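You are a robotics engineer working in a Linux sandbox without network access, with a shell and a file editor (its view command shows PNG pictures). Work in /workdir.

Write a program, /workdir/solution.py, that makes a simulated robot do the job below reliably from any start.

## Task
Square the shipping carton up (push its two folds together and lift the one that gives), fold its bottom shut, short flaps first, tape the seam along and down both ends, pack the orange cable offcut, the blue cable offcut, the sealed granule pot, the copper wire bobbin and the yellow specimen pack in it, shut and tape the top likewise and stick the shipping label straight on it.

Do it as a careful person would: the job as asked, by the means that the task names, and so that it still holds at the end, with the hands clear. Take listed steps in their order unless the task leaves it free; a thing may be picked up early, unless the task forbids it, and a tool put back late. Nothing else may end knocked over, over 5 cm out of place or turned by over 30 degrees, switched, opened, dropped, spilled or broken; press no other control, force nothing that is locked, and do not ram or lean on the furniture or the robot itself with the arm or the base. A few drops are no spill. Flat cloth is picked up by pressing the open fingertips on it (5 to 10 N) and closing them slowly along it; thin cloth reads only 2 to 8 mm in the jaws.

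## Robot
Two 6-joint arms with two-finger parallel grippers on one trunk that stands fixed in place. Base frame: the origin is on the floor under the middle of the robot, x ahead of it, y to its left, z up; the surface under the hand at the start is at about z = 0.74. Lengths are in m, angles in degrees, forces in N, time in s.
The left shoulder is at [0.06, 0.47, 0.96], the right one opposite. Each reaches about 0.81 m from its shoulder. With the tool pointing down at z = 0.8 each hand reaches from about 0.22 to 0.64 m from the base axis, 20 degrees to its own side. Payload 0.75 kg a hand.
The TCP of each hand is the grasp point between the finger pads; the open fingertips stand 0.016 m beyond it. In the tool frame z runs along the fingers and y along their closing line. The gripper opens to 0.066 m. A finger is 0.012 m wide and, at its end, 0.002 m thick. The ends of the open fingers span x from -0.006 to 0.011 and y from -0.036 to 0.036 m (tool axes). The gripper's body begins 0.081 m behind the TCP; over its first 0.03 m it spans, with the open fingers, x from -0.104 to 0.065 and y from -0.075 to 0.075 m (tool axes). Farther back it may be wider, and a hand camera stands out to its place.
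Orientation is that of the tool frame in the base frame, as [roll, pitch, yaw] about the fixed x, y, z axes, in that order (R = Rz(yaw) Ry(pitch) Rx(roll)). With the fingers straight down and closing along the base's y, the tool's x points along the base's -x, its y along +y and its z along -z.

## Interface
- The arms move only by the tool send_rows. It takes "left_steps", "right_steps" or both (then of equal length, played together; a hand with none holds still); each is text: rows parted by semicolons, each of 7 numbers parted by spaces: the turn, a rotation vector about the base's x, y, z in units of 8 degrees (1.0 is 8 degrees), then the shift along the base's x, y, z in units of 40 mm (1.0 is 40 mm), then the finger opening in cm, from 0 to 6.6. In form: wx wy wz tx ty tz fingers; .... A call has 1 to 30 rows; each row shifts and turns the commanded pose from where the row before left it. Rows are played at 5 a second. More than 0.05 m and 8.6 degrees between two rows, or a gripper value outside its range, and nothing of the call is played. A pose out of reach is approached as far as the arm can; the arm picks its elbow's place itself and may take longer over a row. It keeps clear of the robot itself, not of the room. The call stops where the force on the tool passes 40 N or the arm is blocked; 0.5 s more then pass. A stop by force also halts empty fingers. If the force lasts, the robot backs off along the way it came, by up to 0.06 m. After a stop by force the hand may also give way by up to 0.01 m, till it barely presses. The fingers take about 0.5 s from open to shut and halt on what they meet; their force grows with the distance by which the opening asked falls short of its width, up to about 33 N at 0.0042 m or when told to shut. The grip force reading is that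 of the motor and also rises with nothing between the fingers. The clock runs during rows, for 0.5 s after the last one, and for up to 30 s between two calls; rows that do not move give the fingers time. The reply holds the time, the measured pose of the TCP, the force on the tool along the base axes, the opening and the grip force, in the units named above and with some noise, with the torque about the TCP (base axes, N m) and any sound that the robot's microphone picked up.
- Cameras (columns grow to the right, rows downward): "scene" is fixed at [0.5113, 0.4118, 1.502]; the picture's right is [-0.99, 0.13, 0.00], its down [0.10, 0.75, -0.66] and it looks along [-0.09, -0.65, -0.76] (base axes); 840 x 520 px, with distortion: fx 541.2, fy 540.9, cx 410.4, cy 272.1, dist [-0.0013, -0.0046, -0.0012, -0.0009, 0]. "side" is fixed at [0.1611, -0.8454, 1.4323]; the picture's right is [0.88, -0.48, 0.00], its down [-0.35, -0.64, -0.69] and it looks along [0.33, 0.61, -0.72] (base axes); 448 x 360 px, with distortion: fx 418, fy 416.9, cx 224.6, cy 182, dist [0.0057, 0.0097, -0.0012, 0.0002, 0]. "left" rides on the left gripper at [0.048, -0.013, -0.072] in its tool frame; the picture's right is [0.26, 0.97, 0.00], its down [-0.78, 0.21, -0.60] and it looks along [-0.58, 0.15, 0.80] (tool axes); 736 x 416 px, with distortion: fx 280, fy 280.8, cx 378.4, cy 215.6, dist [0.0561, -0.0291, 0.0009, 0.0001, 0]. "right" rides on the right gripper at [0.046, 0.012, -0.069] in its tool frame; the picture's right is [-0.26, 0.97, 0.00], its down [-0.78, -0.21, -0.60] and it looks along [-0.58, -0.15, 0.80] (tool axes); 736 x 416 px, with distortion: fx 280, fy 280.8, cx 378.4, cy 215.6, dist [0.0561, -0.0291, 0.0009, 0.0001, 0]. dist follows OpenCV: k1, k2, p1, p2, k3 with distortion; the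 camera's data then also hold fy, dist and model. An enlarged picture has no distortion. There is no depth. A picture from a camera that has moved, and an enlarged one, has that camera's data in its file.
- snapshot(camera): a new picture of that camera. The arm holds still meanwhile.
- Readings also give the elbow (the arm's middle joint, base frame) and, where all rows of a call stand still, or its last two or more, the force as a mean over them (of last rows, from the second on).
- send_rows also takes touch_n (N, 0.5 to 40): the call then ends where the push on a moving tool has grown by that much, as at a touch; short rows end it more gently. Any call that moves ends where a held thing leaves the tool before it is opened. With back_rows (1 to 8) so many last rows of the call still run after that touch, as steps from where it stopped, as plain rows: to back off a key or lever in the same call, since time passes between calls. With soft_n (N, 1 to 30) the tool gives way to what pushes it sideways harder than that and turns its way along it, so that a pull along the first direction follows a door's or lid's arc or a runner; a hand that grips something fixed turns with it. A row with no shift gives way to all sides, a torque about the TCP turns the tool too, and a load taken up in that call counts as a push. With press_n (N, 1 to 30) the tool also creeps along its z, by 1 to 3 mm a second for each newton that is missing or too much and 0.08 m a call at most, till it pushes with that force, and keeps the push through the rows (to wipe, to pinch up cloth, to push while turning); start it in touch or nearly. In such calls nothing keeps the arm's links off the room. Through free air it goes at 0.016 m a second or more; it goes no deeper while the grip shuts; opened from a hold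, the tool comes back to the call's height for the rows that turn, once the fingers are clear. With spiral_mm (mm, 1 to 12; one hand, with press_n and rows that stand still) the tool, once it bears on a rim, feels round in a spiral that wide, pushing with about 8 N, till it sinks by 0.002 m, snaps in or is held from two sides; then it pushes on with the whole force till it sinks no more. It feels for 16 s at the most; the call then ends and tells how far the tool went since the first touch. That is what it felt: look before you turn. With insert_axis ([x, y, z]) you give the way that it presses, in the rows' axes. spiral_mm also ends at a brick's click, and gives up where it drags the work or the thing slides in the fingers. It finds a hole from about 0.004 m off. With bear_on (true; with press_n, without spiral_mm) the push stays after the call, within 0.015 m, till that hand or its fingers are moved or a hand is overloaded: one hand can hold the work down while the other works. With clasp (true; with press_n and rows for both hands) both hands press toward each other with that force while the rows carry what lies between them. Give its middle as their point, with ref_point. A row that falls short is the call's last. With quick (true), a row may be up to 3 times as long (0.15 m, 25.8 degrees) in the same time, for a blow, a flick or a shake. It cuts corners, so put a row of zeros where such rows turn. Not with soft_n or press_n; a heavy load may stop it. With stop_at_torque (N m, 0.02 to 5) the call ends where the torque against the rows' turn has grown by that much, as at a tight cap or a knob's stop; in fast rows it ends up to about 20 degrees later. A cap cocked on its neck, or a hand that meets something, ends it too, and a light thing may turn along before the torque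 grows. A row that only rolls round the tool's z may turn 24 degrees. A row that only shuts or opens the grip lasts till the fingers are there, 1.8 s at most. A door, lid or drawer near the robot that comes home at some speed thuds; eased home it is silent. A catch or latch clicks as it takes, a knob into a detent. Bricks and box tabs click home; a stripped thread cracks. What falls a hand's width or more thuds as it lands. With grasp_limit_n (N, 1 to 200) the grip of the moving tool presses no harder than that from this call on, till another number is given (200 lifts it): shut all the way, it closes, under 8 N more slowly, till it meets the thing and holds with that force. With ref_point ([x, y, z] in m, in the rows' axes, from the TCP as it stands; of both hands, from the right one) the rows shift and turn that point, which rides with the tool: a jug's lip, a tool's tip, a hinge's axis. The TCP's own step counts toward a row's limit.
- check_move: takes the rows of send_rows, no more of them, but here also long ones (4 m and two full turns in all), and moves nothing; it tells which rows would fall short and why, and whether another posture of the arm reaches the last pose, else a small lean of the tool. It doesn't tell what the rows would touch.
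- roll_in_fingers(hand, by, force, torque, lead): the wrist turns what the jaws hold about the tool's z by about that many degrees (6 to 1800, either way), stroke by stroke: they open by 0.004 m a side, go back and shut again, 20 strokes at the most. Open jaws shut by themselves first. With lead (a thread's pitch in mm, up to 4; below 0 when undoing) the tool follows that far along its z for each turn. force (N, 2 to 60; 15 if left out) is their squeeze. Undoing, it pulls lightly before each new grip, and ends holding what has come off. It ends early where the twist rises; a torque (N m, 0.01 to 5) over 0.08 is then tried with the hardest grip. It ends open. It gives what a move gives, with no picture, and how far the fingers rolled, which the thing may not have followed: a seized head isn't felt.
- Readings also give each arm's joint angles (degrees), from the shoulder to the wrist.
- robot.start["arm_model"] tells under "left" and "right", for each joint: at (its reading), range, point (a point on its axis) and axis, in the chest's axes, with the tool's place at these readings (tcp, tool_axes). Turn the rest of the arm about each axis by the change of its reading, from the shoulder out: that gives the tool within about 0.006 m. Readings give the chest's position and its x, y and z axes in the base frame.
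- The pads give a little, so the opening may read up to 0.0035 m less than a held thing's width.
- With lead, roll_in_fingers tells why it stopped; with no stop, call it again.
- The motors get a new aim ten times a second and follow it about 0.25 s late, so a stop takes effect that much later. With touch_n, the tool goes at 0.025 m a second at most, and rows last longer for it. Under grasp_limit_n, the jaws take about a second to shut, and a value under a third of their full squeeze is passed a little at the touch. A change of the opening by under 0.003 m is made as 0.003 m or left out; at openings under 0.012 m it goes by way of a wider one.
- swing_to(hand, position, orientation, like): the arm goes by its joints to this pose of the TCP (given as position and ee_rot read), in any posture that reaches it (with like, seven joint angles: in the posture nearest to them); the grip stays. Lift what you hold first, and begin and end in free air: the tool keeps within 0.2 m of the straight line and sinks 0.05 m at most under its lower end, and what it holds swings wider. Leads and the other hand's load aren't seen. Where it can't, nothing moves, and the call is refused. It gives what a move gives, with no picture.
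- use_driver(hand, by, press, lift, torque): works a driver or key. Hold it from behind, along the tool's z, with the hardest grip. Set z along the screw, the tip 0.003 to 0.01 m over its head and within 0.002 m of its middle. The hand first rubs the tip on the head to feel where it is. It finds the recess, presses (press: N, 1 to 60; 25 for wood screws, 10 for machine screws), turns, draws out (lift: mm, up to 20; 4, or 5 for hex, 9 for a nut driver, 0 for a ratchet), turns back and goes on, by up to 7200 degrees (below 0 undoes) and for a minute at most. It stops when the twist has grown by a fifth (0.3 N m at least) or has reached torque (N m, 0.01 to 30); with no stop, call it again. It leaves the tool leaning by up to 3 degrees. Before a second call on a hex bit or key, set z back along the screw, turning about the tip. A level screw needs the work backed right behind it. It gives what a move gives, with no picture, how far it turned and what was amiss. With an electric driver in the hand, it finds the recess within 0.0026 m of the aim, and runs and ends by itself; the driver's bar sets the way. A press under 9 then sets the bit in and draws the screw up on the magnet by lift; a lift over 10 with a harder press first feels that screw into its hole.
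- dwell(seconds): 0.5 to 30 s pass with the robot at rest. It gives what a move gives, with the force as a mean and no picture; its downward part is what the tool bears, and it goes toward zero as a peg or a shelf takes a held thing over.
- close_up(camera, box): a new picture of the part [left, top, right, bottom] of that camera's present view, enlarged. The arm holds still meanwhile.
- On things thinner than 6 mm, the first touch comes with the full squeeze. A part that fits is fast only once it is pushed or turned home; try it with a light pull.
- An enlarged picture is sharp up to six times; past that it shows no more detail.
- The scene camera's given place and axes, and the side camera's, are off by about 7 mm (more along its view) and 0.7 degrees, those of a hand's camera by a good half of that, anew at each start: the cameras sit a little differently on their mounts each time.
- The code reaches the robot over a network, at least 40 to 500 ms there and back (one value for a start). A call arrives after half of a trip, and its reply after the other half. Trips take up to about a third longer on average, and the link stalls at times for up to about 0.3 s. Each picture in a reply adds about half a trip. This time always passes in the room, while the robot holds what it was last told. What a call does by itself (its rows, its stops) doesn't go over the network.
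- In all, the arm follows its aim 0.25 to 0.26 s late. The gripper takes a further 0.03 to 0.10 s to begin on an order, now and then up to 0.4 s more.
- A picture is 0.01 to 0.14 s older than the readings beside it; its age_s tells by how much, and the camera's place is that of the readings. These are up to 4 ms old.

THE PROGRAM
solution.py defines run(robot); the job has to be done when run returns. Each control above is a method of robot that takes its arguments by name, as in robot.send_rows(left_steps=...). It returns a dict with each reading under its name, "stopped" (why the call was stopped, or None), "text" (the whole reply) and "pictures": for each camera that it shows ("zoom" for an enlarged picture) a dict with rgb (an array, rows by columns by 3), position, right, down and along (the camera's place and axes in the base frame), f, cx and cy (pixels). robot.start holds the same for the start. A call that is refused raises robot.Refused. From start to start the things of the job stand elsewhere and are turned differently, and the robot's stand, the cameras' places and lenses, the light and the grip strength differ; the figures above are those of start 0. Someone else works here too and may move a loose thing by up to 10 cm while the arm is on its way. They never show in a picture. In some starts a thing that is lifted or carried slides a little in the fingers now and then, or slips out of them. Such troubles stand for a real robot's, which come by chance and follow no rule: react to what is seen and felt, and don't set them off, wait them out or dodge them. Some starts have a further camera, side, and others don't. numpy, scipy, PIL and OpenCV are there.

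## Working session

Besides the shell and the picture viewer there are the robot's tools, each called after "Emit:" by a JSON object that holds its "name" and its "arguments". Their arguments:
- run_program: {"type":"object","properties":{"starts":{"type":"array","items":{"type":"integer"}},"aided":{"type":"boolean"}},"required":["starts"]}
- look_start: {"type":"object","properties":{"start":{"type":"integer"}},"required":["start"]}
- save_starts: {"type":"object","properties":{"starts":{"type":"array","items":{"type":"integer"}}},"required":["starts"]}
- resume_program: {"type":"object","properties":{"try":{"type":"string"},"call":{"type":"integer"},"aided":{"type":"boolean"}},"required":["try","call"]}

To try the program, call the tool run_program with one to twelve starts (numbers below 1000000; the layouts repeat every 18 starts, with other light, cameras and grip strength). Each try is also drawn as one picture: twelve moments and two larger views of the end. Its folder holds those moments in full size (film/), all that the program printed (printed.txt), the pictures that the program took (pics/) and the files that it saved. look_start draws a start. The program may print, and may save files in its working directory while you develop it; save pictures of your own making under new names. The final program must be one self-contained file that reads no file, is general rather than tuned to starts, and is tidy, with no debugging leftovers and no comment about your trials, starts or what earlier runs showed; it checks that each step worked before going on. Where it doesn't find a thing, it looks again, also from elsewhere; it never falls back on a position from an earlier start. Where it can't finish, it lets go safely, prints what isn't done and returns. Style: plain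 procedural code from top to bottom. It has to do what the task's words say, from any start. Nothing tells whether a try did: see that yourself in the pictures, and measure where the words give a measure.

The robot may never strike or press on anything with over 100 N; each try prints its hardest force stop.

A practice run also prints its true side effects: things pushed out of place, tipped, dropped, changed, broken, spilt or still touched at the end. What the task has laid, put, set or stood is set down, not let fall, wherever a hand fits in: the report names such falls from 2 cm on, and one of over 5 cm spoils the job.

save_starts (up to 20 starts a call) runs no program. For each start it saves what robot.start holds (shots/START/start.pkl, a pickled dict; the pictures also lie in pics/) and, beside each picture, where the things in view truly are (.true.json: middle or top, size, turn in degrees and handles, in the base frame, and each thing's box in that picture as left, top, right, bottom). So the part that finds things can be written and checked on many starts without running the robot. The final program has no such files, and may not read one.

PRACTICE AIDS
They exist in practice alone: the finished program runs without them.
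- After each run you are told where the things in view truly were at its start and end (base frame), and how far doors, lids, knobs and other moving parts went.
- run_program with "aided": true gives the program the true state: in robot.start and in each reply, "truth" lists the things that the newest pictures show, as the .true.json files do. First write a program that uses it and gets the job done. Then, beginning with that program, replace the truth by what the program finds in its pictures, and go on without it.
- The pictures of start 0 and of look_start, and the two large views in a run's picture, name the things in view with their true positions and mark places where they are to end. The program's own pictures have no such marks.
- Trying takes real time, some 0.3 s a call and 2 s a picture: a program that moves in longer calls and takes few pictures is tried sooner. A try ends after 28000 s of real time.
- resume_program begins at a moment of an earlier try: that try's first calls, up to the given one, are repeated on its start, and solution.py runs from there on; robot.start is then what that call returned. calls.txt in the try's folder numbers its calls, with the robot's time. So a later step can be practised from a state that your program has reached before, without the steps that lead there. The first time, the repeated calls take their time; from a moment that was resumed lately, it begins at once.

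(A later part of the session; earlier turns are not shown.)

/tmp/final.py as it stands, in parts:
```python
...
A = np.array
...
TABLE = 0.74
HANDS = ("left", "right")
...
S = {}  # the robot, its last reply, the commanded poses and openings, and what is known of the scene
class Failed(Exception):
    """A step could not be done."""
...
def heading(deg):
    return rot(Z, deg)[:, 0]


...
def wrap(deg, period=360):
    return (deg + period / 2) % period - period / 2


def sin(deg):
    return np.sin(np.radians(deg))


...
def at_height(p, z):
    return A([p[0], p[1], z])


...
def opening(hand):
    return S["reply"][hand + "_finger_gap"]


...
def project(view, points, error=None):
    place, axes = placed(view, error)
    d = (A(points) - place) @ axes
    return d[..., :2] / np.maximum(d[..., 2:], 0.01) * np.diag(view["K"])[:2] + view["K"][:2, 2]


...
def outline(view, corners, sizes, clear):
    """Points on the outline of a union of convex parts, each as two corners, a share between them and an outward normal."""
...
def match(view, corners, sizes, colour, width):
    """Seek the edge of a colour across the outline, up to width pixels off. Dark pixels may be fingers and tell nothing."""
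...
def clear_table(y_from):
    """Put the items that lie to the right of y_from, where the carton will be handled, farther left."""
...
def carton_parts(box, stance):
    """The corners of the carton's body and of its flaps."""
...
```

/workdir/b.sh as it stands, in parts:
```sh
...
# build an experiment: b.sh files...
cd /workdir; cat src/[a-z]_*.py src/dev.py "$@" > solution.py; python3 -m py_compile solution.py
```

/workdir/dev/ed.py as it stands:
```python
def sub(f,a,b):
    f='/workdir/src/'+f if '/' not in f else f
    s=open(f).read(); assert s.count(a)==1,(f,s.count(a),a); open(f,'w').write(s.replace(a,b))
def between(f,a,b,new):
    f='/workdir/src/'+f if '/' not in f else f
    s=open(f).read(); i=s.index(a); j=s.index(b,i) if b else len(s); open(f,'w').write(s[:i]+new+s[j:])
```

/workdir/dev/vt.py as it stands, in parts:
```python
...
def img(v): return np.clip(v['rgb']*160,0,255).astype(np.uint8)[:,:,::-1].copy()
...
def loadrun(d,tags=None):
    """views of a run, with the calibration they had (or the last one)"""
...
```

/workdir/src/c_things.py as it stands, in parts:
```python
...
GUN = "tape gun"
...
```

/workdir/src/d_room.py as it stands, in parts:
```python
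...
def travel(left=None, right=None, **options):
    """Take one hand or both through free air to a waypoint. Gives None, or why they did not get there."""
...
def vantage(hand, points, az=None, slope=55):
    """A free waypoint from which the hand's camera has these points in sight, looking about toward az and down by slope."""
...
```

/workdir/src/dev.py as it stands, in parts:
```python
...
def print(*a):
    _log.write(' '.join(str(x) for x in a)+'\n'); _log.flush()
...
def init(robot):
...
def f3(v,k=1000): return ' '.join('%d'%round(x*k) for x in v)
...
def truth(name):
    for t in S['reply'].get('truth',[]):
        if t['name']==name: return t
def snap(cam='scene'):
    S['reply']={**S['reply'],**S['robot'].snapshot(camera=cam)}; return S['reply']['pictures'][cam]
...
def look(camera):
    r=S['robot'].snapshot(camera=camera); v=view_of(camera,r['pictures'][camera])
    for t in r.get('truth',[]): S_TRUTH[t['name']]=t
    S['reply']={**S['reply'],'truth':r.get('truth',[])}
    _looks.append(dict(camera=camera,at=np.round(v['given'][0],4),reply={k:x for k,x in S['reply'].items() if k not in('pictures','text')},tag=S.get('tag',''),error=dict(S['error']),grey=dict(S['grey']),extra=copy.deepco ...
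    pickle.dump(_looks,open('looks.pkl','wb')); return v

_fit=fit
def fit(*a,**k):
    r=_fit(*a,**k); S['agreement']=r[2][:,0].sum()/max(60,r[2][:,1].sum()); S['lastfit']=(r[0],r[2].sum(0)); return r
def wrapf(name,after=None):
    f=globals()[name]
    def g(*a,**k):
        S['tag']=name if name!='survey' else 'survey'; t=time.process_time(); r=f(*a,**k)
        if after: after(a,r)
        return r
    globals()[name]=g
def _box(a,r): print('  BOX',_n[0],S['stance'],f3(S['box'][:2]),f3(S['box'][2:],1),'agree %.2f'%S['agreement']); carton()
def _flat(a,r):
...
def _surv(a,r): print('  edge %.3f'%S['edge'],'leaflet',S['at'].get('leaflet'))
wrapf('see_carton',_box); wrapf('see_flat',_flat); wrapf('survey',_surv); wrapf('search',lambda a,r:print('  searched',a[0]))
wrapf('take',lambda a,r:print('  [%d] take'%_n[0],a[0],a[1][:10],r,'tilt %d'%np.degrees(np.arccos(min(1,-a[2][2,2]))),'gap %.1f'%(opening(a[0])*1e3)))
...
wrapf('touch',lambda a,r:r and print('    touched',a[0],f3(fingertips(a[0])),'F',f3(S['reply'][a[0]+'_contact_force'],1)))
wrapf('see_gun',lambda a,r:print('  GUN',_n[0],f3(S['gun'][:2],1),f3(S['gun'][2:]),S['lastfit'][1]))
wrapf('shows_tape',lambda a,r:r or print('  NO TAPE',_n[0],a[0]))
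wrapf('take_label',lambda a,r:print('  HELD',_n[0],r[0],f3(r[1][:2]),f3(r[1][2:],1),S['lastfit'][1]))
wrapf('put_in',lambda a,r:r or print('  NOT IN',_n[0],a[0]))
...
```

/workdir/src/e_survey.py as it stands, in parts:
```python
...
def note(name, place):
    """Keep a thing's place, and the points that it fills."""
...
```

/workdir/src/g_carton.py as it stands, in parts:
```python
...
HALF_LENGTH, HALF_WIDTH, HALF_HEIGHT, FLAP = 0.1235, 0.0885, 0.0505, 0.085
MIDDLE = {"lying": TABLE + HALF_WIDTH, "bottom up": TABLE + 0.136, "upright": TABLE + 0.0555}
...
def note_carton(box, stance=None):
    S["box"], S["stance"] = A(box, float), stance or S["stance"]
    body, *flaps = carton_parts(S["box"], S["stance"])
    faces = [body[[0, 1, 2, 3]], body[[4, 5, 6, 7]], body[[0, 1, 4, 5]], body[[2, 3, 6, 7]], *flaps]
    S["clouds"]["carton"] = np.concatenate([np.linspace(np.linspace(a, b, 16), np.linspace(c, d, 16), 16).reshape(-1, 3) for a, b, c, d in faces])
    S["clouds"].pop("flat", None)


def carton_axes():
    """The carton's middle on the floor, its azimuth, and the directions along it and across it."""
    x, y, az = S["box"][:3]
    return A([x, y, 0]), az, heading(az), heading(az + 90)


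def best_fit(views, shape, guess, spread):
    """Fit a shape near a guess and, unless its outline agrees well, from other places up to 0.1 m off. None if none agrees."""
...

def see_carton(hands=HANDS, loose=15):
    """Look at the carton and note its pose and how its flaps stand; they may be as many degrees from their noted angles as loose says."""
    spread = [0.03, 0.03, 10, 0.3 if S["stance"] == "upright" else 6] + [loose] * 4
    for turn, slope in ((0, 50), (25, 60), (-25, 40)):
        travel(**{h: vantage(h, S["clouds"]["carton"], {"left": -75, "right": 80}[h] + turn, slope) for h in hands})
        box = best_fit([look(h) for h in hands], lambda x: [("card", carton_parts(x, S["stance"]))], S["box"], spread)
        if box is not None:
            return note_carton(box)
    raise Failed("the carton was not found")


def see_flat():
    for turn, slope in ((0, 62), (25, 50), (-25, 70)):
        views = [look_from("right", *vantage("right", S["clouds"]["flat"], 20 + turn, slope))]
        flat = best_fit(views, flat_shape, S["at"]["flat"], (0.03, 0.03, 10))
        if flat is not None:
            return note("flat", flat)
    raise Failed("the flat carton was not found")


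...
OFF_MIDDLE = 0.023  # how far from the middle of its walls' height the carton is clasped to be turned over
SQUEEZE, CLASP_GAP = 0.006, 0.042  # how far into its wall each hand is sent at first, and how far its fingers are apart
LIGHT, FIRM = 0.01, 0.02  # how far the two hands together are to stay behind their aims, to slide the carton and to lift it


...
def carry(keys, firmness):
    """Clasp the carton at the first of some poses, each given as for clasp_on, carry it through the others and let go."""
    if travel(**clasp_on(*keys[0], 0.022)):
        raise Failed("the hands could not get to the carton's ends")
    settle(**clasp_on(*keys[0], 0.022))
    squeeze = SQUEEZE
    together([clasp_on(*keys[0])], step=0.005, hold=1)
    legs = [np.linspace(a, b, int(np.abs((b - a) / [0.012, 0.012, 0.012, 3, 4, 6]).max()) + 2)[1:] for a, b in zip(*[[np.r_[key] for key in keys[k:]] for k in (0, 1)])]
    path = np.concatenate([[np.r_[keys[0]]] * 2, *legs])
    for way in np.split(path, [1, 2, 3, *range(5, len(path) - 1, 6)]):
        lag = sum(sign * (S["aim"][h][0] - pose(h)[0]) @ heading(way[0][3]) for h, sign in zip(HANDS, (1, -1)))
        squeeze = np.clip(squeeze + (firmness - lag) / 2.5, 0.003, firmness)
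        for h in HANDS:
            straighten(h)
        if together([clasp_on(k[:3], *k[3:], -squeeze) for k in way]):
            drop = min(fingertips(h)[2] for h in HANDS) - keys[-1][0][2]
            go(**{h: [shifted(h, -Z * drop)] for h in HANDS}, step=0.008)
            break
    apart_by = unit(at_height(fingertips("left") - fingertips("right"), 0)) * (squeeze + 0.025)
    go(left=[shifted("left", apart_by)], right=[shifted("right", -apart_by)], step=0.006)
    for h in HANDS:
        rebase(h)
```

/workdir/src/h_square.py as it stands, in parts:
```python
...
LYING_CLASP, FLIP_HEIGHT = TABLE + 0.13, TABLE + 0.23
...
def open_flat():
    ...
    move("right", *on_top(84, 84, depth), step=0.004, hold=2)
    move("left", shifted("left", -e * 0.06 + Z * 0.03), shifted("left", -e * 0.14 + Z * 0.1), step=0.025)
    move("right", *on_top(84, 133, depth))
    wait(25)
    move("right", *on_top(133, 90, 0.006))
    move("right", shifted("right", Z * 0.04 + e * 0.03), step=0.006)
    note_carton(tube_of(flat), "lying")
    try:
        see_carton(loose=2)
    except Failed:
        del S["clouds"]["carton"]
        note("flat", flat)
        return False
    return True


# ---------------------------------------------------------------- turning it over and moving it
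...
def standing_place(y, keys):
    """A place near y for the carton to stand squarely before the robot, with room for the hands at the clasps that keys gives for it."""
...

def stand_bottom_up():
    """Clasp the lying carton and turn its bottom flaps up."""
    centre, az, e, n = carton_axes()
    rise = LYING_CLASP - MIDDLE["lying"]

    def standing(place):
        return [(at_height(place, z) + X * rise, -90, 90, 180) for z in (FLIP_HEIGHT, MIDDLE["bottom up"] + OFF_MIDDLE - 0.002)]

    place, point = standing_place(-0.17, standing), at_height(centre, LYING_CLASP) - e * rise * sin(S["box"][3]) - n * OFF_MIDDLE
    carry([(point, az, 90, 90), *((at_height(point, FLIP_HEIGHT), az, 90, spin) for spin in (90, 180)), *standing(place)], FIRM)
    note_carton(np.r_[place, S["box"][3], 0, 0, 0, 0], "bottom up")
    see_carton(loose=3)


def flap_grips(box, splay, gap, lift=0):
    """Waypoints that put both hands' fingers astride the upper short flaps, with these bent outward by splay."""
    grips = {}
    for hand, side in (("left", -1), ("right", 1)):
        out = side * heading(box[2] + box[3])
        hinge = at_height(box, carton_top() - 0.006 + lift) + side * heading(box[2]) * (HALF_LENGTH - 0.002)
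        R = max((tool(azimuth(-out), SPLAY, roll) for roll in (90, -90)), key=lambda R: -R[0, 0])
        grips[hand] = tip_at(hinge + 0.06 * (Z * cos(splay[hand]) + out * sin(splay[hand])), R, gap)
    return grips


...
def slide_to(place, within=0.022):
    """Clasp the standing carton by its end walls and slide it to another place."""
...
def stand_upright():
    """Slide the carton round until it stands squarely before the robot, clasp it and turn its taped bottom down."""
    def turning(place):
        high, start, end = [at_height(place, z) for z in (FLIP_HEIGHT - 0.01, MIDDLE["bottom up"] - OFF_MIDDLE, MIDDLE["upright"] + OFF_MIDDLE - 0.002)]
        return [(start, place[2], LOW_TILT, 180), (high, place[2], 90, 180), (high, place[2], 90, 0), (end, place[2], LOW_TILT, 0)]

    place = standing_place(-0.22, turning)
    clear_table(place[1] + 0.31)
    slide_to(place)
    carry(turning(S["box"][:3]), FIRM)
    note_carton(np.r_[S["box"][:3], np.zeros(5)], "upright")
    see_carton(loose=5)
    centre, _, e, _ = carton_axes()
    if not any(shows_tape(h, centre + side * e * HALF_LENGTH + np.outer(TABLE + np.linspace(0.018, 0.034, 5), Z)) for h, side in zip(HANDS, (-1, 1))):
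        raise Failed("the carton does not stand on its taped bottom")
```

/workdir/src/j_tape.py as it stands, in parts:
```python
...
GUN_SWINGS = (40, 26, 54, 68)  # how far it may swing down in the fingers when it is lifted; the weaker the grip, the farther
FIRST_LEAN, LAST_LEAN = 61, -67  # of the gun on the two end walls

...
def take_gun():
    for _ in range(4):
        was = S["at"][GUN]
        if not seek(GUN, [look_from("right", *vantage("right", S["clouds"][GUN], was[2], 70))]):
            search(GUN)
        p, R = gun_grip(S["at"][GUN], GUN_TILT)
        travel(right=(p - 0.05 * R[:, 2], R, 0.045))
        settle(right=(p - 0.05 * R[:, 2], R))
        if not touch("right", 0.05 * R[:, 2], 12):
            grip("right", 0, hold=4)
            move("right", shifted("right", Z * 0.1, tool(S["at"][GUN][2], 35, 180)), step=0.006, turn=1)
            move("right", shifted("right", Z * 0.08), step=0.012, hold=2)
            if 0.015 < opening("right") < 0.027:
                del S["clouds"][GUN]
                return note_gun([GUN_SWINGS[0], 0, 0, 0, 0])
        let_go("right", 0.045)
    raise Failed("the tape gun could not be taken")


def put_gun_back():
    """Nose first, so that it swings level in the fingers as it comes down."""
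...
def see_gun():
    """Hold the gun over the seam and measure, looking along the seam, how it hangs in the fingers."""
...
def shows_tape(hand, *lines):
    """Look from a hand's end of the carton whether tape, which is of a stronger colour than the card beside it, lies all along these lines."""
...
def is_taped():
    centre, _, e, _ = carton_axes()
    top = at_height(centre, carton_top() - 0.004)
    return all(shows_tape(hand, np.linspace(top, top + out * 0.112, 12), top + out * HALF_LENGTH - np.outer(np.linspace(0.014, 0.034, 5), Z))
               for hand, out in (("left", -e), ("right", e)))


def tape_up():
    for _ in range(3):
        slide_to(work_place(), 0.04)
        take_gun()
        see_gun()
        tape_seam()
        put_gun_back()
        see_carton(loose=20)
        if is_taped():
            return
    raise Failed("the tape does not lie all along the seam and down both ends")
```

View /tmp/a.png

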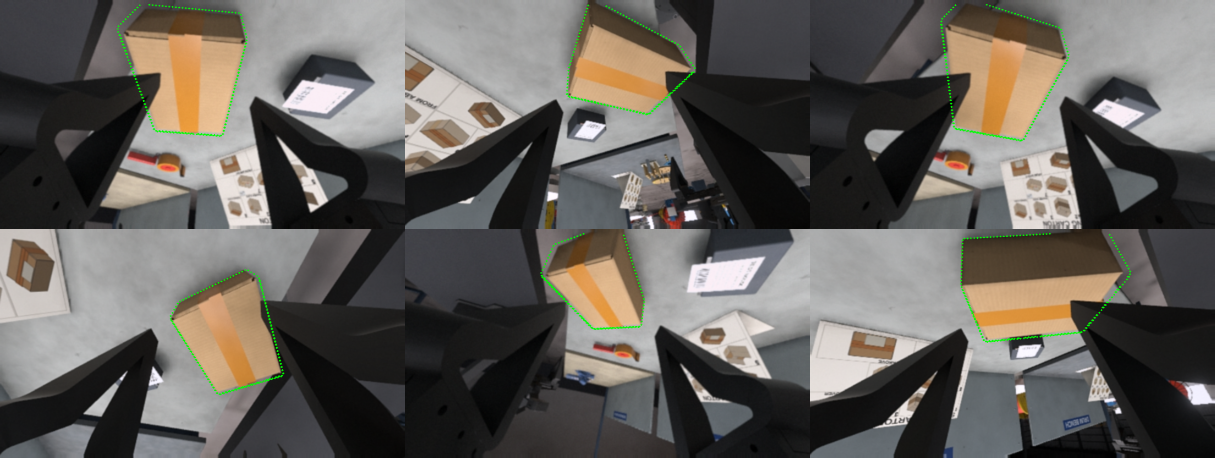

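```bash
cd /workdir && python3 - <<'P'
exec(open('/workdir/dev/vt.py').read())
V=loadrun('089_start16',['see_carton']); V=V[-6:]; ims=[]
S['stance']='upright'
x,_,ag=fit(V[0:2],lambda x: [("card", carton_parts(x, S["stance"]))],V[0]['extra']['box'],[0.03,0.03,10,0.3]+[20]*4,(36, 24, 16, 10, 6, 4, 3))
for v,(a,b) in zip(V[:2],((190,0),(270,0))):
    k=2.2; im=cv2.resize(img(v),None,fx=k,fy=k,interpolation=cv2.INTER_CUBIC)
    parts=carton_parts(x,'upright'); c=project(v,np.concatenate(parts)); i,j,t,p,n=outline(v,c,[len(q) for q in parts],2.5)
    for q in p: cv2.circle(im,tuple(np.int32((q+.5)*k)),1,(0,255,0),-1)
    for q in match(v,c,[len(q) for q in parts],'card',8)[3]: cv2.circle(im,tuple(np.int32((q+.5)*k)),1,(0,0,255),-1)
    ims.append(im[:580,int(a*k):int(a*k)+630])
cv2.imwrite('/tmp/a.png',np.hstack(ims))
for r in ('089_start7','089_start14','089_start6'):
  V=loadrun(r,['see_carton'])[-2:]; S['stance']='upright'; print(fit(V,lambda x: [("card", carton_parts(x, S["stance"]))],V[0]['extra']['box'],[0.03,0.03,10,0.3]+[20]*4,(36, 24, 16, 10, 6, 4, 3))[2].tolist())
P
```

```text
[[75, 141], [110, 139]]
[[70, 127], [105, 129]]
[[95, 194], [100, 126]]
```

View /tmp/a.png

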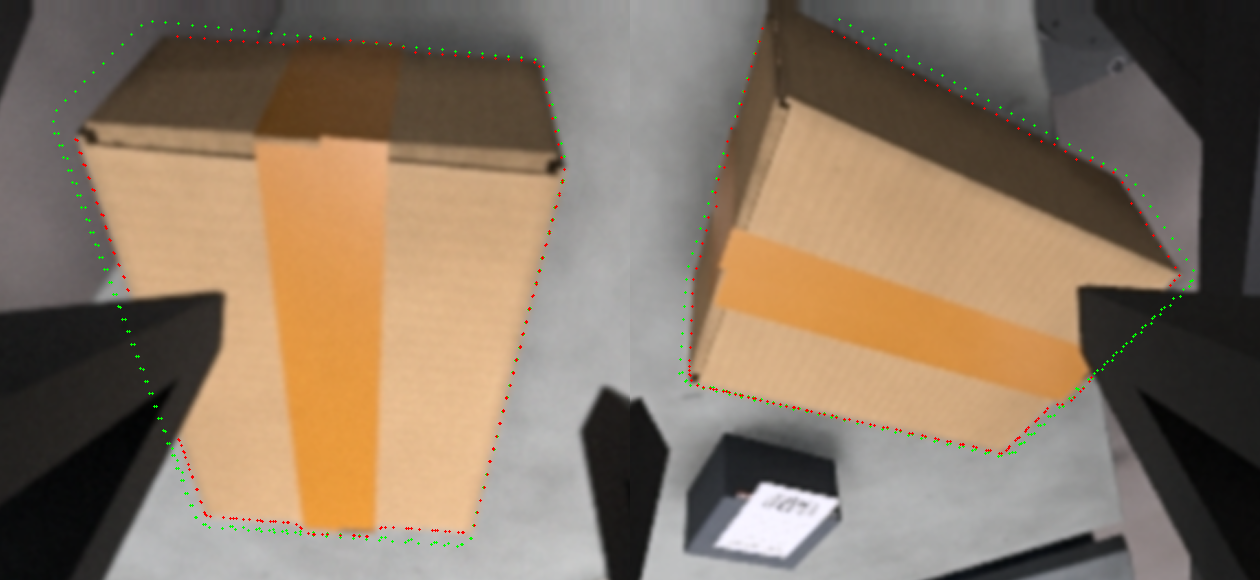

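```bash
cd /workdir && cat > dev/t_box2.py <<'E'
exec(open('/workdir/dev/vt.py').read())
import collections
R=collections.defaultdict(list)
for r in sys.argv[1:]:
    V=loadrun(r,['see_carton']); err=pickle.load(open(glob.glob('/workdir/runs/'+r+'*')[0]+'/looks.pkl','rb'))[-1]['error']; S['error']=err
    i=0
    while i<len(V):
        g=V[i:i+2] if i+1<len(V) and V[i]['camera']=='left' and V[i+1]['camera']=='right' else V[i:i+1]; i+=len(g)
        T={}; [T.update(v['truth']) for v in g]; t=T.get('shipping carton'); box=g[0]['extra']['box']
        if not t or t['centre'][2]<0.76: continue
        st='bottom up' if t['centre'][2]>0.85 else 'upright'
        c=A(t['centre'][:2]); n=heading(t['yaw']+90)[:2]; c=c+0.0865*n*np.sign((box[:2]-c)@n)
        kind=st[:3]+('-open' if box[4]<45 else '-short' if box[6]<45 else '-long' if box[6]<80 else '-shut')+str(len(g))
        sp=[0.03,0.03,10,0.3 if st=='upright' else 6]+[12]*4
        for name,ex in (('a',(1e-5,1e-5)),('b',(0.03,1e-5)),('c',(0.03,0.004))):
            def shape(x):
                m=A([x[0],x[1],TABLE]); return [('card',[m+(p-m)*(1+x[8])+Z*x[9] for p in carton_parts(x[:8],st)])]
            x,_,ag=fit(g,shape,np.r_[box,0,0],sp+list(ex),(36,24,16,10,6,4,3))
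            R[kind,name].append([*((x[:2]-c)*1e3),wrap(x[2]-t['yaw'],180),100*ag[:,0].sum()/ag[:,1].sum(),x[8]*100,x[9]*1e3])
np.set_printoptions(precision=1,suppress=True)
for k in sorted(R): a=A(R[k]); print('%-12s'%k[0],k[1],len(a),'mean',a.mean(0),'sd',a.std(0)[:3],'minagree %d'%a[:,3].min())
E
python3 dev/t_box2.py 089_start16 089_start7 089_start14 089_start6 089_start15
```

```text
/workdir/dev/t_box2.py:19: RuntimeWarning: invalid value encountered in scalar divide
  R[kind,name].append([*((x[:2]-c)*1e3),wrap(x[2]-t['yaw'],180),100*ag[:,0].sum()/ag[:,1].sum(),x[8]*100,x[9]*1e3])
Traceback (most recent call last):
  File "/workdir/dev/t_box2.py", line 21, in <module>
    for k in sorted(R): a=A(R[k]); print('%-12s'%k[0],k[1],len(a),'mean',a.mean(0),'sd',a.std(0)[:3],'minagree %d'%a[:,3].min())
                                                                                                     ~~~~~~~~~~~~~^~~~~~~~~~~~~
ValueError: cannot convert float NaN to integer
```

```bash
cd /workdir && sed -i 's|100\*ag\[:,0\].sum()/ag\[:,1\].sum()|100*ag[:,0].sum()/max(1,ag[:,1].sum())|' dev/t_box2.py && python3 dev/t_box2.py 089_start16 089_start7 089_start14 089_start6 089_start15
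```

```text
bot-long1    a 5 mean [-0.2  2.5 -0.2 15.  -0.   0. ] sd [5.7 7.  0.8] minagree 0
bot-long1    b 5 mean [-1.1  1.7 -0.2  4.8 -0.   0. ] sd [6.2 7.  0.8] minagree 0
bot-long1    c 5 mean [-1.1  1.7 -0.2  4.8 -0.   0. ] sd [6.2 7.  0.8] minagree 0
bot-long2    a 5 mean [ 1.4 -1.8 -0.2 76.3 -0.  -0. ] sd [4.2 2.2 0.6] minagree 68
bot-long2    b 5 mean [ 1.6 -1.1  0.  85.8 -0.8  0. ] sd [4.2 2.7 0.5] minagree 81
bot-long2    c 5 mean [ 1.5 -0.3 -0.  90.8 -1.6  2.9] sd [4.  2.7 0.5] minagree 82
bot-open2    a 10 mean [ 1.7  1.3 -0.3 78.7 -0.  -0. ] sd [3.7 4.5 0.9] minagree 73
bot-open2    b 10 mean [ 0.9  2.  -0.  87.7 -1.8  0. ] sd [3.7 3.5 0.6] minagree 83
bot-open2    c 10 mean [ 1.   2.2  0.1 90.6 -1.9  2.3] sd [3.9 3.6 0.7] minagree 84
bot-short2   a 5 mean [ 1.  -0.5 -0.8 74.6 -0.   0. ] sd [4.2 2.4 0.7] minagree 70
bot-short2   b 5 mean [ 1.2 -0.  -0.2 81.7 -1.7  0. ] sd [4.6 2.5 0.4] minagree 77
bot-short2   c 5 mean [ 1.2  0.2 -0.4 84.6 -1.6  2.4] sd [4.3 2.4 0.5] minagree 80
bot-shut2    a 10 mean [ 1.5 -1.6 -0.5 72.5 -0.  -0. ] sd [4.  3.9 0.8] minagree 64
bot-shut2    b 10 mean [ 1.6 -0.8 -0.1 82.4 -1.1  0. ] sd [4.  3.7 0.8] minagree 75
bot-shut2    c 10 mean [ 1.2 -0.3 -0.1 88.5 -1.9  2.9] sd [4.  2.7 0.8] minagree 84
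upr-long1    a 5 mean [-0.8  0.4 -0.1 18.   0.  -0. ] sd [3.4 2.6 0.4] minagree 0
upr-long1    b 5 mean [-0.8  0.4 -0.1 18.   0.  -0. ] sd [3.4 2.6 0.4] minagree 0
upr-long1    c 5 mean [-0.8  0.4 -0.1 18.   0.  -0. ] sd [3.4 2.6 0.4] minagree 0
upr-long2    a 5 mean [ 0.6 -1.5 -0.2 68.1 -0.  -0. ] sd [2.7 3.3 0.4] minagree 60
upr-long2    b 5 mean [ 1.8 -1.5 -0.1 95.1 -2.  -0. ] sd [4.  2.  0.4] minagree 92
upr-long2    c 5 mean [ 1.7 -1.5 -0.1 94.4 -1.9 -0.3] sd [4.1 1.9 0.5] minagree 91
upr-open1    a 26 mean [ 0.9 -2.8  0.2 87.8 -0.  -0. ] sd [4.1 2.8 0.6] minagree 76
upr-open1    b 26 mean [-0.1 -1.3  0.  89.8 -1.5 -0. ] sd [4.1 2.8 0.3] minagree 74
upr-open1    c 26 mean [-0.  -1.7  0.  89.6 -1.4 -0.6] sd [4.1 2.8 0.3] minagree 76
upr-open2    a 10 mean [ 2.3 -1.4 -0.1 73.7 -0.  -0. ] sd [4.1 3.1 0.5] minagree 56
upr-open2    b 10 mean [ 0.7 -0.3  0.  89.1 -2.2 -0. ] sd [4.1 2.  0.4] minagree 72
upr-open2    c 10 mean [ 0.7 -0.3  0.  88.7 -2.2 -0.1] sd [4.2 2.  0.4] minagree 75
upr-short2   a 5 mean [ 1.5 -1.3 -0.5 63.2 -0.  -0. ] sd [5.1 4.6 0.2] minagree 55
upr-short2   b 5 mean [ 1.6 -0.9 -0.3 84.1 -2.   0. ] sd [4.3 1.8 0.3] minagree 80
upr-short2   c 5 mean [ 1.5 -0.9 -0.3 82.3 -2.   0.1] sd [4.2 1.8 0.3] minagree 77
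upr-shut1    a 2 mean [-1.  -1.6 -0.3 81.2 -0.  -0. ] sd [0.8 7.6 0.3] minagree 78
upr-shut1    b 2 mean [ 2.9  3.3 -0.1 93.7 -4.1 -0. ] sd [4.2 1.5 0.2] minagree 91
upr-shut1    c 2 mean [ 2.9  3.6 -0.1 92.9 -3.5 -2. ] sd [4.1 1.5 0.2] minagree 90
upr-shut2    a 13 mean [ 1.2 -2.7 -0.4 57.7 -0.  -0. ] sd [3.6 3.1 0.8] minagree 44
upr-shut2    b 13 mean [ 1.5 -1.2  0.  86.3 -2.2 -0. ] sd [3.5 2.8 0.6] minagree 78
upr-shut2    c 13 mean [ 1.1 -1.  -0.1 86.8 -1.8 -1.4] sd [3.7 2.6 0.5] minagree 84
```

```bash
cd /workdir && python3 - <<'P'
exec(open('dev/ed.py').read())
between('g_carton.py','def see_carton','def see_flat','''def sees_carton(hands=HANDS, loose=15):
    """Look at the carton and note its pose and how its flaps stand; they may be as many degrees from their noted angles as loose says."""
    def shape(x):
        """Its seeming size is fitted too, since the cameras' distance is not known exactly."""
        middle = at_height(x, MIDDLE[S["stance"]])
        return [("card", [middle + (part - middle) * x[8] for part in carton_parts(x[:8], S["stance"])])]

    spread = [0.03, 0.03, 10, 0.3 if S["stance"] == "upright" else 6, *[loose] * 4, 0.015]
    for turn, slope in ((0, 50), (25, 60), (-25, 40)):
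        travel(**{h: vantage(h, S["clouds"]["carton"], {"left": -75, "right": 80}[h] + turn, slope) for h in hands})
        box = best_fit([look(h) for h in hands], shape, np.r_[S["box"], 0.98], spread)
        if box is not None:
            note_carton(box[:8])
            return True
    return False


def see_carton(hands=HANDS, loose=15):
    if not sees_carton(hands, loose):
        raise Failed("the carton was not found")


''')
sub('g_carton.py','''LIGHT, FIRM = 0.01, 0.02  # how far the two hands together are to stay behind their aims, to slide the carton and to lift it
''','''LIGHT, FIRM = 0.01, 0.018  # how far the two hands together are to stay behind their aims, to slide the carton and to lift it
CLASP_FORCE = 15  # but they push no harder than this
''')
sub('g_carton.py','''        squeeze = np.clip(squeeze + (firmness - lag) / 2.5, 0.003, firmness)
''','''        push = S["reply"]["right_contact_force"] @ heading(way[0][3])
        squeeze = np.clip(squeeze + min((firmness - lag) / 2.5, (CLASP_FORCE - push) / 5000), 0.002, firmness)
''')
sub('h_square.py','''    try:
        see_carton(loose=2)
    except Failed:
        del S["clouds"]["carton"]
        note("flat", flat)
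        return False
    return True
''','''    if sees_carton(loose=2):
        return True
    del S["clouds"]["carton"]
    note("flat", flat)
    return False
''')
between('h_square.py','def stand_bottom_up','def flap_grips','''def stand_bottom_up():
    """Clasp the lying carton and turn its bottom flaps up."""
    rise = LYING_CLASP - MIDDLE["lying"]

    def standing(place):
        return [(at_height(place, z) + X * rise, -90, 90, 180) for z in (FLIP_HEIGHT, MIDDLE["bottom up"] + OFF_MIDDLE - 0.002)]

    for _ in range(3):
        (centre, az, e, n), lying = carton_axes(), S["box"]
        place, point = standing_place(-0.17, standing), at_height(centre, LYING_CLASP) - e * rise * sin(lying[3]) - n * OFF_MIDDLE
        carry([(point, az, 90, 90), *((at_height(point, FLIP_HEIGHT), az, 90, spin) for spin in (90, 180)), *standing(place)], FIRM)
        note_carton(np.r_[place, lying[3], 0, 0, 0, 0], "bottom up")
        if sees_carton(loose=3):
            return
        note_carton(lying, "lying")
        see_carton(loose=2)
    raise Failed("the carton could not be stood on its top flaps")


''')
between('h_square.py','    place = standing_place(-0.22, turning)',None,'''    for _ in range(3):
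        place = standing_place(-0.22, turning)
        clear_table(place[1] + 0.31)
        slide_to(place)
        before = S["box"]
        carry(turning(before), FIRM)
        note_carton(np.r_[before[:3], np.zeros(5)], "upright")
        if sees_carton(loose=5) and is_taped_below():
            return
        note_carton(before, "bottom up")
        if not (sees_carton(loose=3) and is_taped()):
            break
    raise Failed("the carton could not be stood on its taped bottom")
''')
sub('j_tape.py','''def tape_up():''','''def is_taped_below():
    centre, _, e, _ = carton_axes()
    return any(shows_tape(hand, centre + out * HALF_LENGTH + np.outer(TABLE + np.linspace(0.018, 0.034, 5), Z)) for hand, out in (("left", -e), ("right", e)))


def tape_up():''')
sub('j_tape.py','''            grip("right", 0, hold=4)
''','''            grip("right", 0, hold=6, grasp_limit_n=SWINGING_GRIP)
''')
sub('j_tape.py','''step=0.012, hold=2)
            if 0.015''','''step=0.012, hold=2)
            grip("right", 0, grasp_limit_n=200)
            if 0.015''')
sub('j_tape.py','''FIRST_LEAN, LAST''','''SWINGING_GRIP = 24  # the grip that lets it swing far enough for the arm to reach both end walls
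FIRST_LEAN, LAST''')
sub('dev.py',"wrapf('see_carton',_box)","wrapf('sees_carton',lambda a,r:_box(a,r) if r else print('  NOT SEEN',_n[0],S['stance']))")
sub('dev.py',"""_fit=fit
def fit(*a,**k):
    r=_fit(*a,**k); S['agreement']=r[2][:,0].sum()/max(60,r[2][:,1].sum()); S['lastfit']=(r[0],r[2].sum(0)); return r""","""_fit=fit; _fits=[]
def fit(*a,**k):
    r=_fit(*a,**k); _fits.append(r); del _fits[:-12]; return r
def agreed(x):
    for r in _fits[::-1]:
        if len(r[0])>=len(x) and np.allclose(r[0][:len(x)],x): return '%d/%d'%tuple(r[2].sum(0))""")
s=open('src/dev.py').read().replace("'agree %.2f'%S['agreement']","agreed(S['box'])").replace("f3(S['gun'][2:]),S['lastfit'][1]","f3(S['gun'][2:]),agreed(S['gun']),'grip',S['reply']['right_grip_force']").replace("f3(r[1][2:],1),S['lastfit'][1]","f3(r[1][2:],1),agreed(r[1])")
open('src/dev.py','w').write(s)
P
cat > dev/e46.py <<'E'
def run(robot):
    init(robot); S.setdefault('gun home',S['at'][GUN])
    for lim in (24,20):
        globals()['SWINGING_GRIP']=lim
        take_gun(); see_gun(); put_gun_back(); snap('side' if 'side' in robot.start['pictures'] else 'scene'); t=truth('red tape gun'); print(t and (t['centre'],t['yaw']))
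_g=grip
def grip(*a,**k): print('  before grip',S['reply']['right_grip_force'],opening('right')); r=_g(*a,**k); print('  after',k,S['reply']['right_grip_force'],opening('right')); return r
E
./b.sh dev/e46.py; grep -n 'sees\?_carton' dev/vt.py dev/t_box2.py
```

```text
dev/t_box2.py:5:    V=loadrun(r,['see_carton']); err=pickle.load(open(glob.glob('/workdir/runs/'+r+'*')[0]+'/looks.pkl','rb'))[-1]['error']; S['error']=err
```

Emit:
{"name": "resume_program", "arguments": {"try": "089_start6", "call": 165, "aided": true}}

```text
start 6: the program ran to its end; ended at 512 s after 41 calls; force stops 0; side effects: none; picture: runs/091_start6/film.png
truly, at the start (base frame, m): shipping carton middle [0.44, -0.115, 0.742], turned -90.0 degrees; orange cable offcut middle [0.373, 0.044, 0.754], turned 6.0 degrees; shipping carton inside top [0.395, -0.115, 0.828], turned -90.0 degrees; blue cable offcut middle [0.484, 0.292, 0.752], turned 167.0 degrees; sealed granule pot middle [0.31, 0.147, 0.76], turned -115.0 degrees; copper wire bobbin middle [0.416, 0.216, 0.758], turned 125.0 degrees; yellow specimen pack middle [0.455, 0.121, 0.754], turned -104.0 degrees; shipping label middle [0.56, 0.1, 0.815], turned -90.0 degrees; label feeder middle [0.586, 0.1, 0.777], turned -90.0 degrees; shipping carton left bottom flap middle [0.35, -0.08, 0.749], turned to 0.0 degrees (shut 90.0, open 0.0); shipping carton front bottom flap middle [0.346, -0.115, 0.742], turned to 0.0 degrees (shut 90.0, open 0.0); shipping carton left wall middle [0.44, -0.08, 0.749], turned to 2.0 degrees (shut 90.0, open 0.0); shipping carton back bottom flap middle [0.346, -0.285, 0.752], turned to 0.0 degrees (shut 90.0, open 0.0); shipping carton right bottom flap middle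 [0.35, -0.32, 0.745], turned to -0.0 degrees (shut 90.0, open 0.0); shipping carton back wall middle [0.44, -0.285, 0.752], turned to 178.0 degrees (shut 90.0, open 0.0); shipping carton left top flap middle [0.53, -0.08, 0.749], turned to 0.0 degrees (shut 90.0, open 0.0)
truly, at the end (base frame, m): shipping carton middle [0.304, -0.22, 0.876], turned -47.0 degrees; orange cable offcut middle [0.398, 0.395, 0.754], turned -24.0 degrees; shipping carton inside top [0.367, -0.16, 0.921], turned -47.0 degrees; blue cable offcut middle [0.484, 0.292, 0.752], turned 167.0 degrees; sealed granule pot middle [0.357, 0.328, 0.76], turned -115.0 degrees; copper wire bobbin middle [0.416, 0.216, 0.758], turned 125.0 degrees; yellow specimen pack middle [0.333, 0.229, 0.754], turned -14.0 degrees; shipping label middle [0.56, 0.1, 0.815], turned -90.0 degrees; red tape gun middle [0.46, -0.535, 0.769], turned 13.0 degrees; shipping carton right top flap middle [0.451, -0.248, 0.787], turned to 0.0 degrees (shut 90.0, open 0.0); shipping carton right wall middle [0.451, -0.248, 0.876], turned to 90.2 degrees (shut 90.0, open 0.0); shipping carton front top flap middle [0.305, -0.219, 0.783], turned to 0.7 degrees (shut 90.0, open 0.0); shipping carton right bottom flap middle [0.421, -0.217, 0.923], turned to 90.7 degrees (shut 90.0, open 0.0); shipping carton left bottom flap middle [0.313, -0.102, 0.925], turned to 87.7 degrees (shut 90.0, open 0.0); shipping carton back bottom flap middle [0.405, -0.123, 0.954], turned to 52.3 degrees (shut 90.0, open 0.0); shipping carton front bottom flap middle [0.329, -0.196, 0.953], turned to 52.5 degrees (shut 90.0, open 0.0)
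truly, parts that move: shipping carton left bottom flap turns from 90 (shut) to 0 (open) degrees: 0 at the start, -28.5 to 144 on the way, 87.7 at the end; shipping carton front bottom flap turns from 90 (shut) to 0 (open) degrees: 0 at the start, 0 to 90.3 on the way, 52.5 at the end; shipping carton left wall turns from 90 (shut) to 0 (open) degrees: 2 at the start, 2 to 135 on the way, 90.2 at the end; shipping carton back bottom flap turns from 90 (shut) to 0 (open) degrees: 0 at the start, 0 to 90.3 on the way, 52.3 at the end; shipping carton right bottom flap turns from 90 (shut) to 0 (open) degrees: -0 at the start, -33.3 to 148.7 on the way, 90.7 at the end; shipping carton back wall turns from 90 (shut) to 0 (open) degrees: 178 at the start, 45 to 178 on the way, 89.8 at the end; shipping carton left top flap turns from 90 (shut) to 0 (open) degrees: 0 at the start, 0 to 0 on the way, -0 at the end; shipping carton right wall turns from 90 (shut) to 0 (open) degrees: 2 at the start, 2 to 135 on the way, 90.2 at the end
```

```bash
cd /workdir && cat runs/091*/log.txt | cut -c1-160
```

```text
resumed 089_start6 0.0003 longs
  before grip 0.0 0.045
  after {'hold': 6, 'grasp_limit_n': 24} 19.8 0.0219
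  before grip 19.6 0.0219
  after {'grasp_limit_n': 200} 31.8 0.0219
  GUN 14 30 0 0 0 -1 19/57 grip 32.4
  before grip 32.9 0.0219
  after {} 0.0 0.0448
([0.462, -0.533, 0.769], 11.0)
  before grip 0.0 0.0448
  after {'hold': 6, 'grasp_limit_n': 20} 19.2 0.0219
  before grip 19.7 0.0219
  after {'grasp_limit_n': 200} 32.8 0.0219
  GUN 35 35 0 -2 0 -2 18/58 grip 32.4
  before grip 32.8 0.0219
  after {} 0.0 0.0448
([0.46, -0.535, 0.769], 13.0)
```

```bash
cd /workdir; wc -l src/*.py; cat b.sh; cat dev/s1.py; cat dev/e46.py
```

```text
  277 src/a_motion.py
  181 src/b_vision.py
  217 src/c_things.py
  106 src/d_room.py
  120 src/dev.py
   77 src/e_survey.py
  197 src/f_items.py
  123 src/g_carton.py
  206 src/h_square.py
   67 src/i_flaps.py
  168 src/j_tape.py
   63 src/k_pack.py
  101 src/l_label.py
   63 src/z_run.py
 1966 total
#!/bin/bash
# build an experiment: b.sh files...
cd /workdir; cat src/[a-z]_*.py src/dev.py "$@" > solution.py; python3 -m py_compile solution.py
def inside():
    c,a,e,n=carton_axes(); S['tag']='inside'; look_from('right',*vantage('right',around(c,0.09),-90 if abs(a+90)<20 else a,82))
    print('   IN',*['%s(%s)'%(k.split()[-1][:3],f3(A(t['centre']-c-Z*TABLE)@rot(Z,a))) for k in ITEMS for t in [truth(k)] if t and np.linalg.norm((t['centre']-c)[:2])<0.14]); carton()
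def lab():
    t=S_TRUTH.get('shipping label'); c=S_TRUTH.get('shipping carton')
    if t and c: print('   L',t['centre'],'off',wrap(t['yaw']-c['yaw'],90),'tilt',t['tilt'],t['foot_top_z'])
STEPS=[('survey',survey),('opened',square_up),('stood',stand_bottom_up),('atwork',lambda:carry_to(work_place())),
 ('longs',shut_flaps),('pics',tape_up),('upright',stand_upright),*[('p'+k.split()[0],lambda k=k:pack(k)) for k in ITEMS],('atwork2',lambda:(carry_to(work_place()),inside())),('longs2',shut_flaps),('pics2',tape_up),
 ('label',stick_label),('end',lambda:(check_label(),lab()))]
_drag=drag_flat
def drag_flat(goal): mark('cleared'); print('goal',goal); _drag(goal); mark('dragged')
def run(robot): stages(robot,STEPS); clear_hands()
def run(robot):
    init(robot); S.setdefault('gun home',S['at'][GUN])
    for lim in (24,20):
        globals()['SWINGING_GRIP']=lim
        take_gun(); see_gun(); put_gun_back(); snap('side' if 'side' in robot.start['pictures'] else 'scene'); t=truth('red tape gun'); print(t and (t['centre'],t['yaw']))
_g=grip
def grip(*a,**k): print('  before grip',S['reply']['right_grip_force'],opening('right')); r=_g(*a,**k); print('  after',k,S['reply']['right_grip_force'],opening('right')); return r
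```

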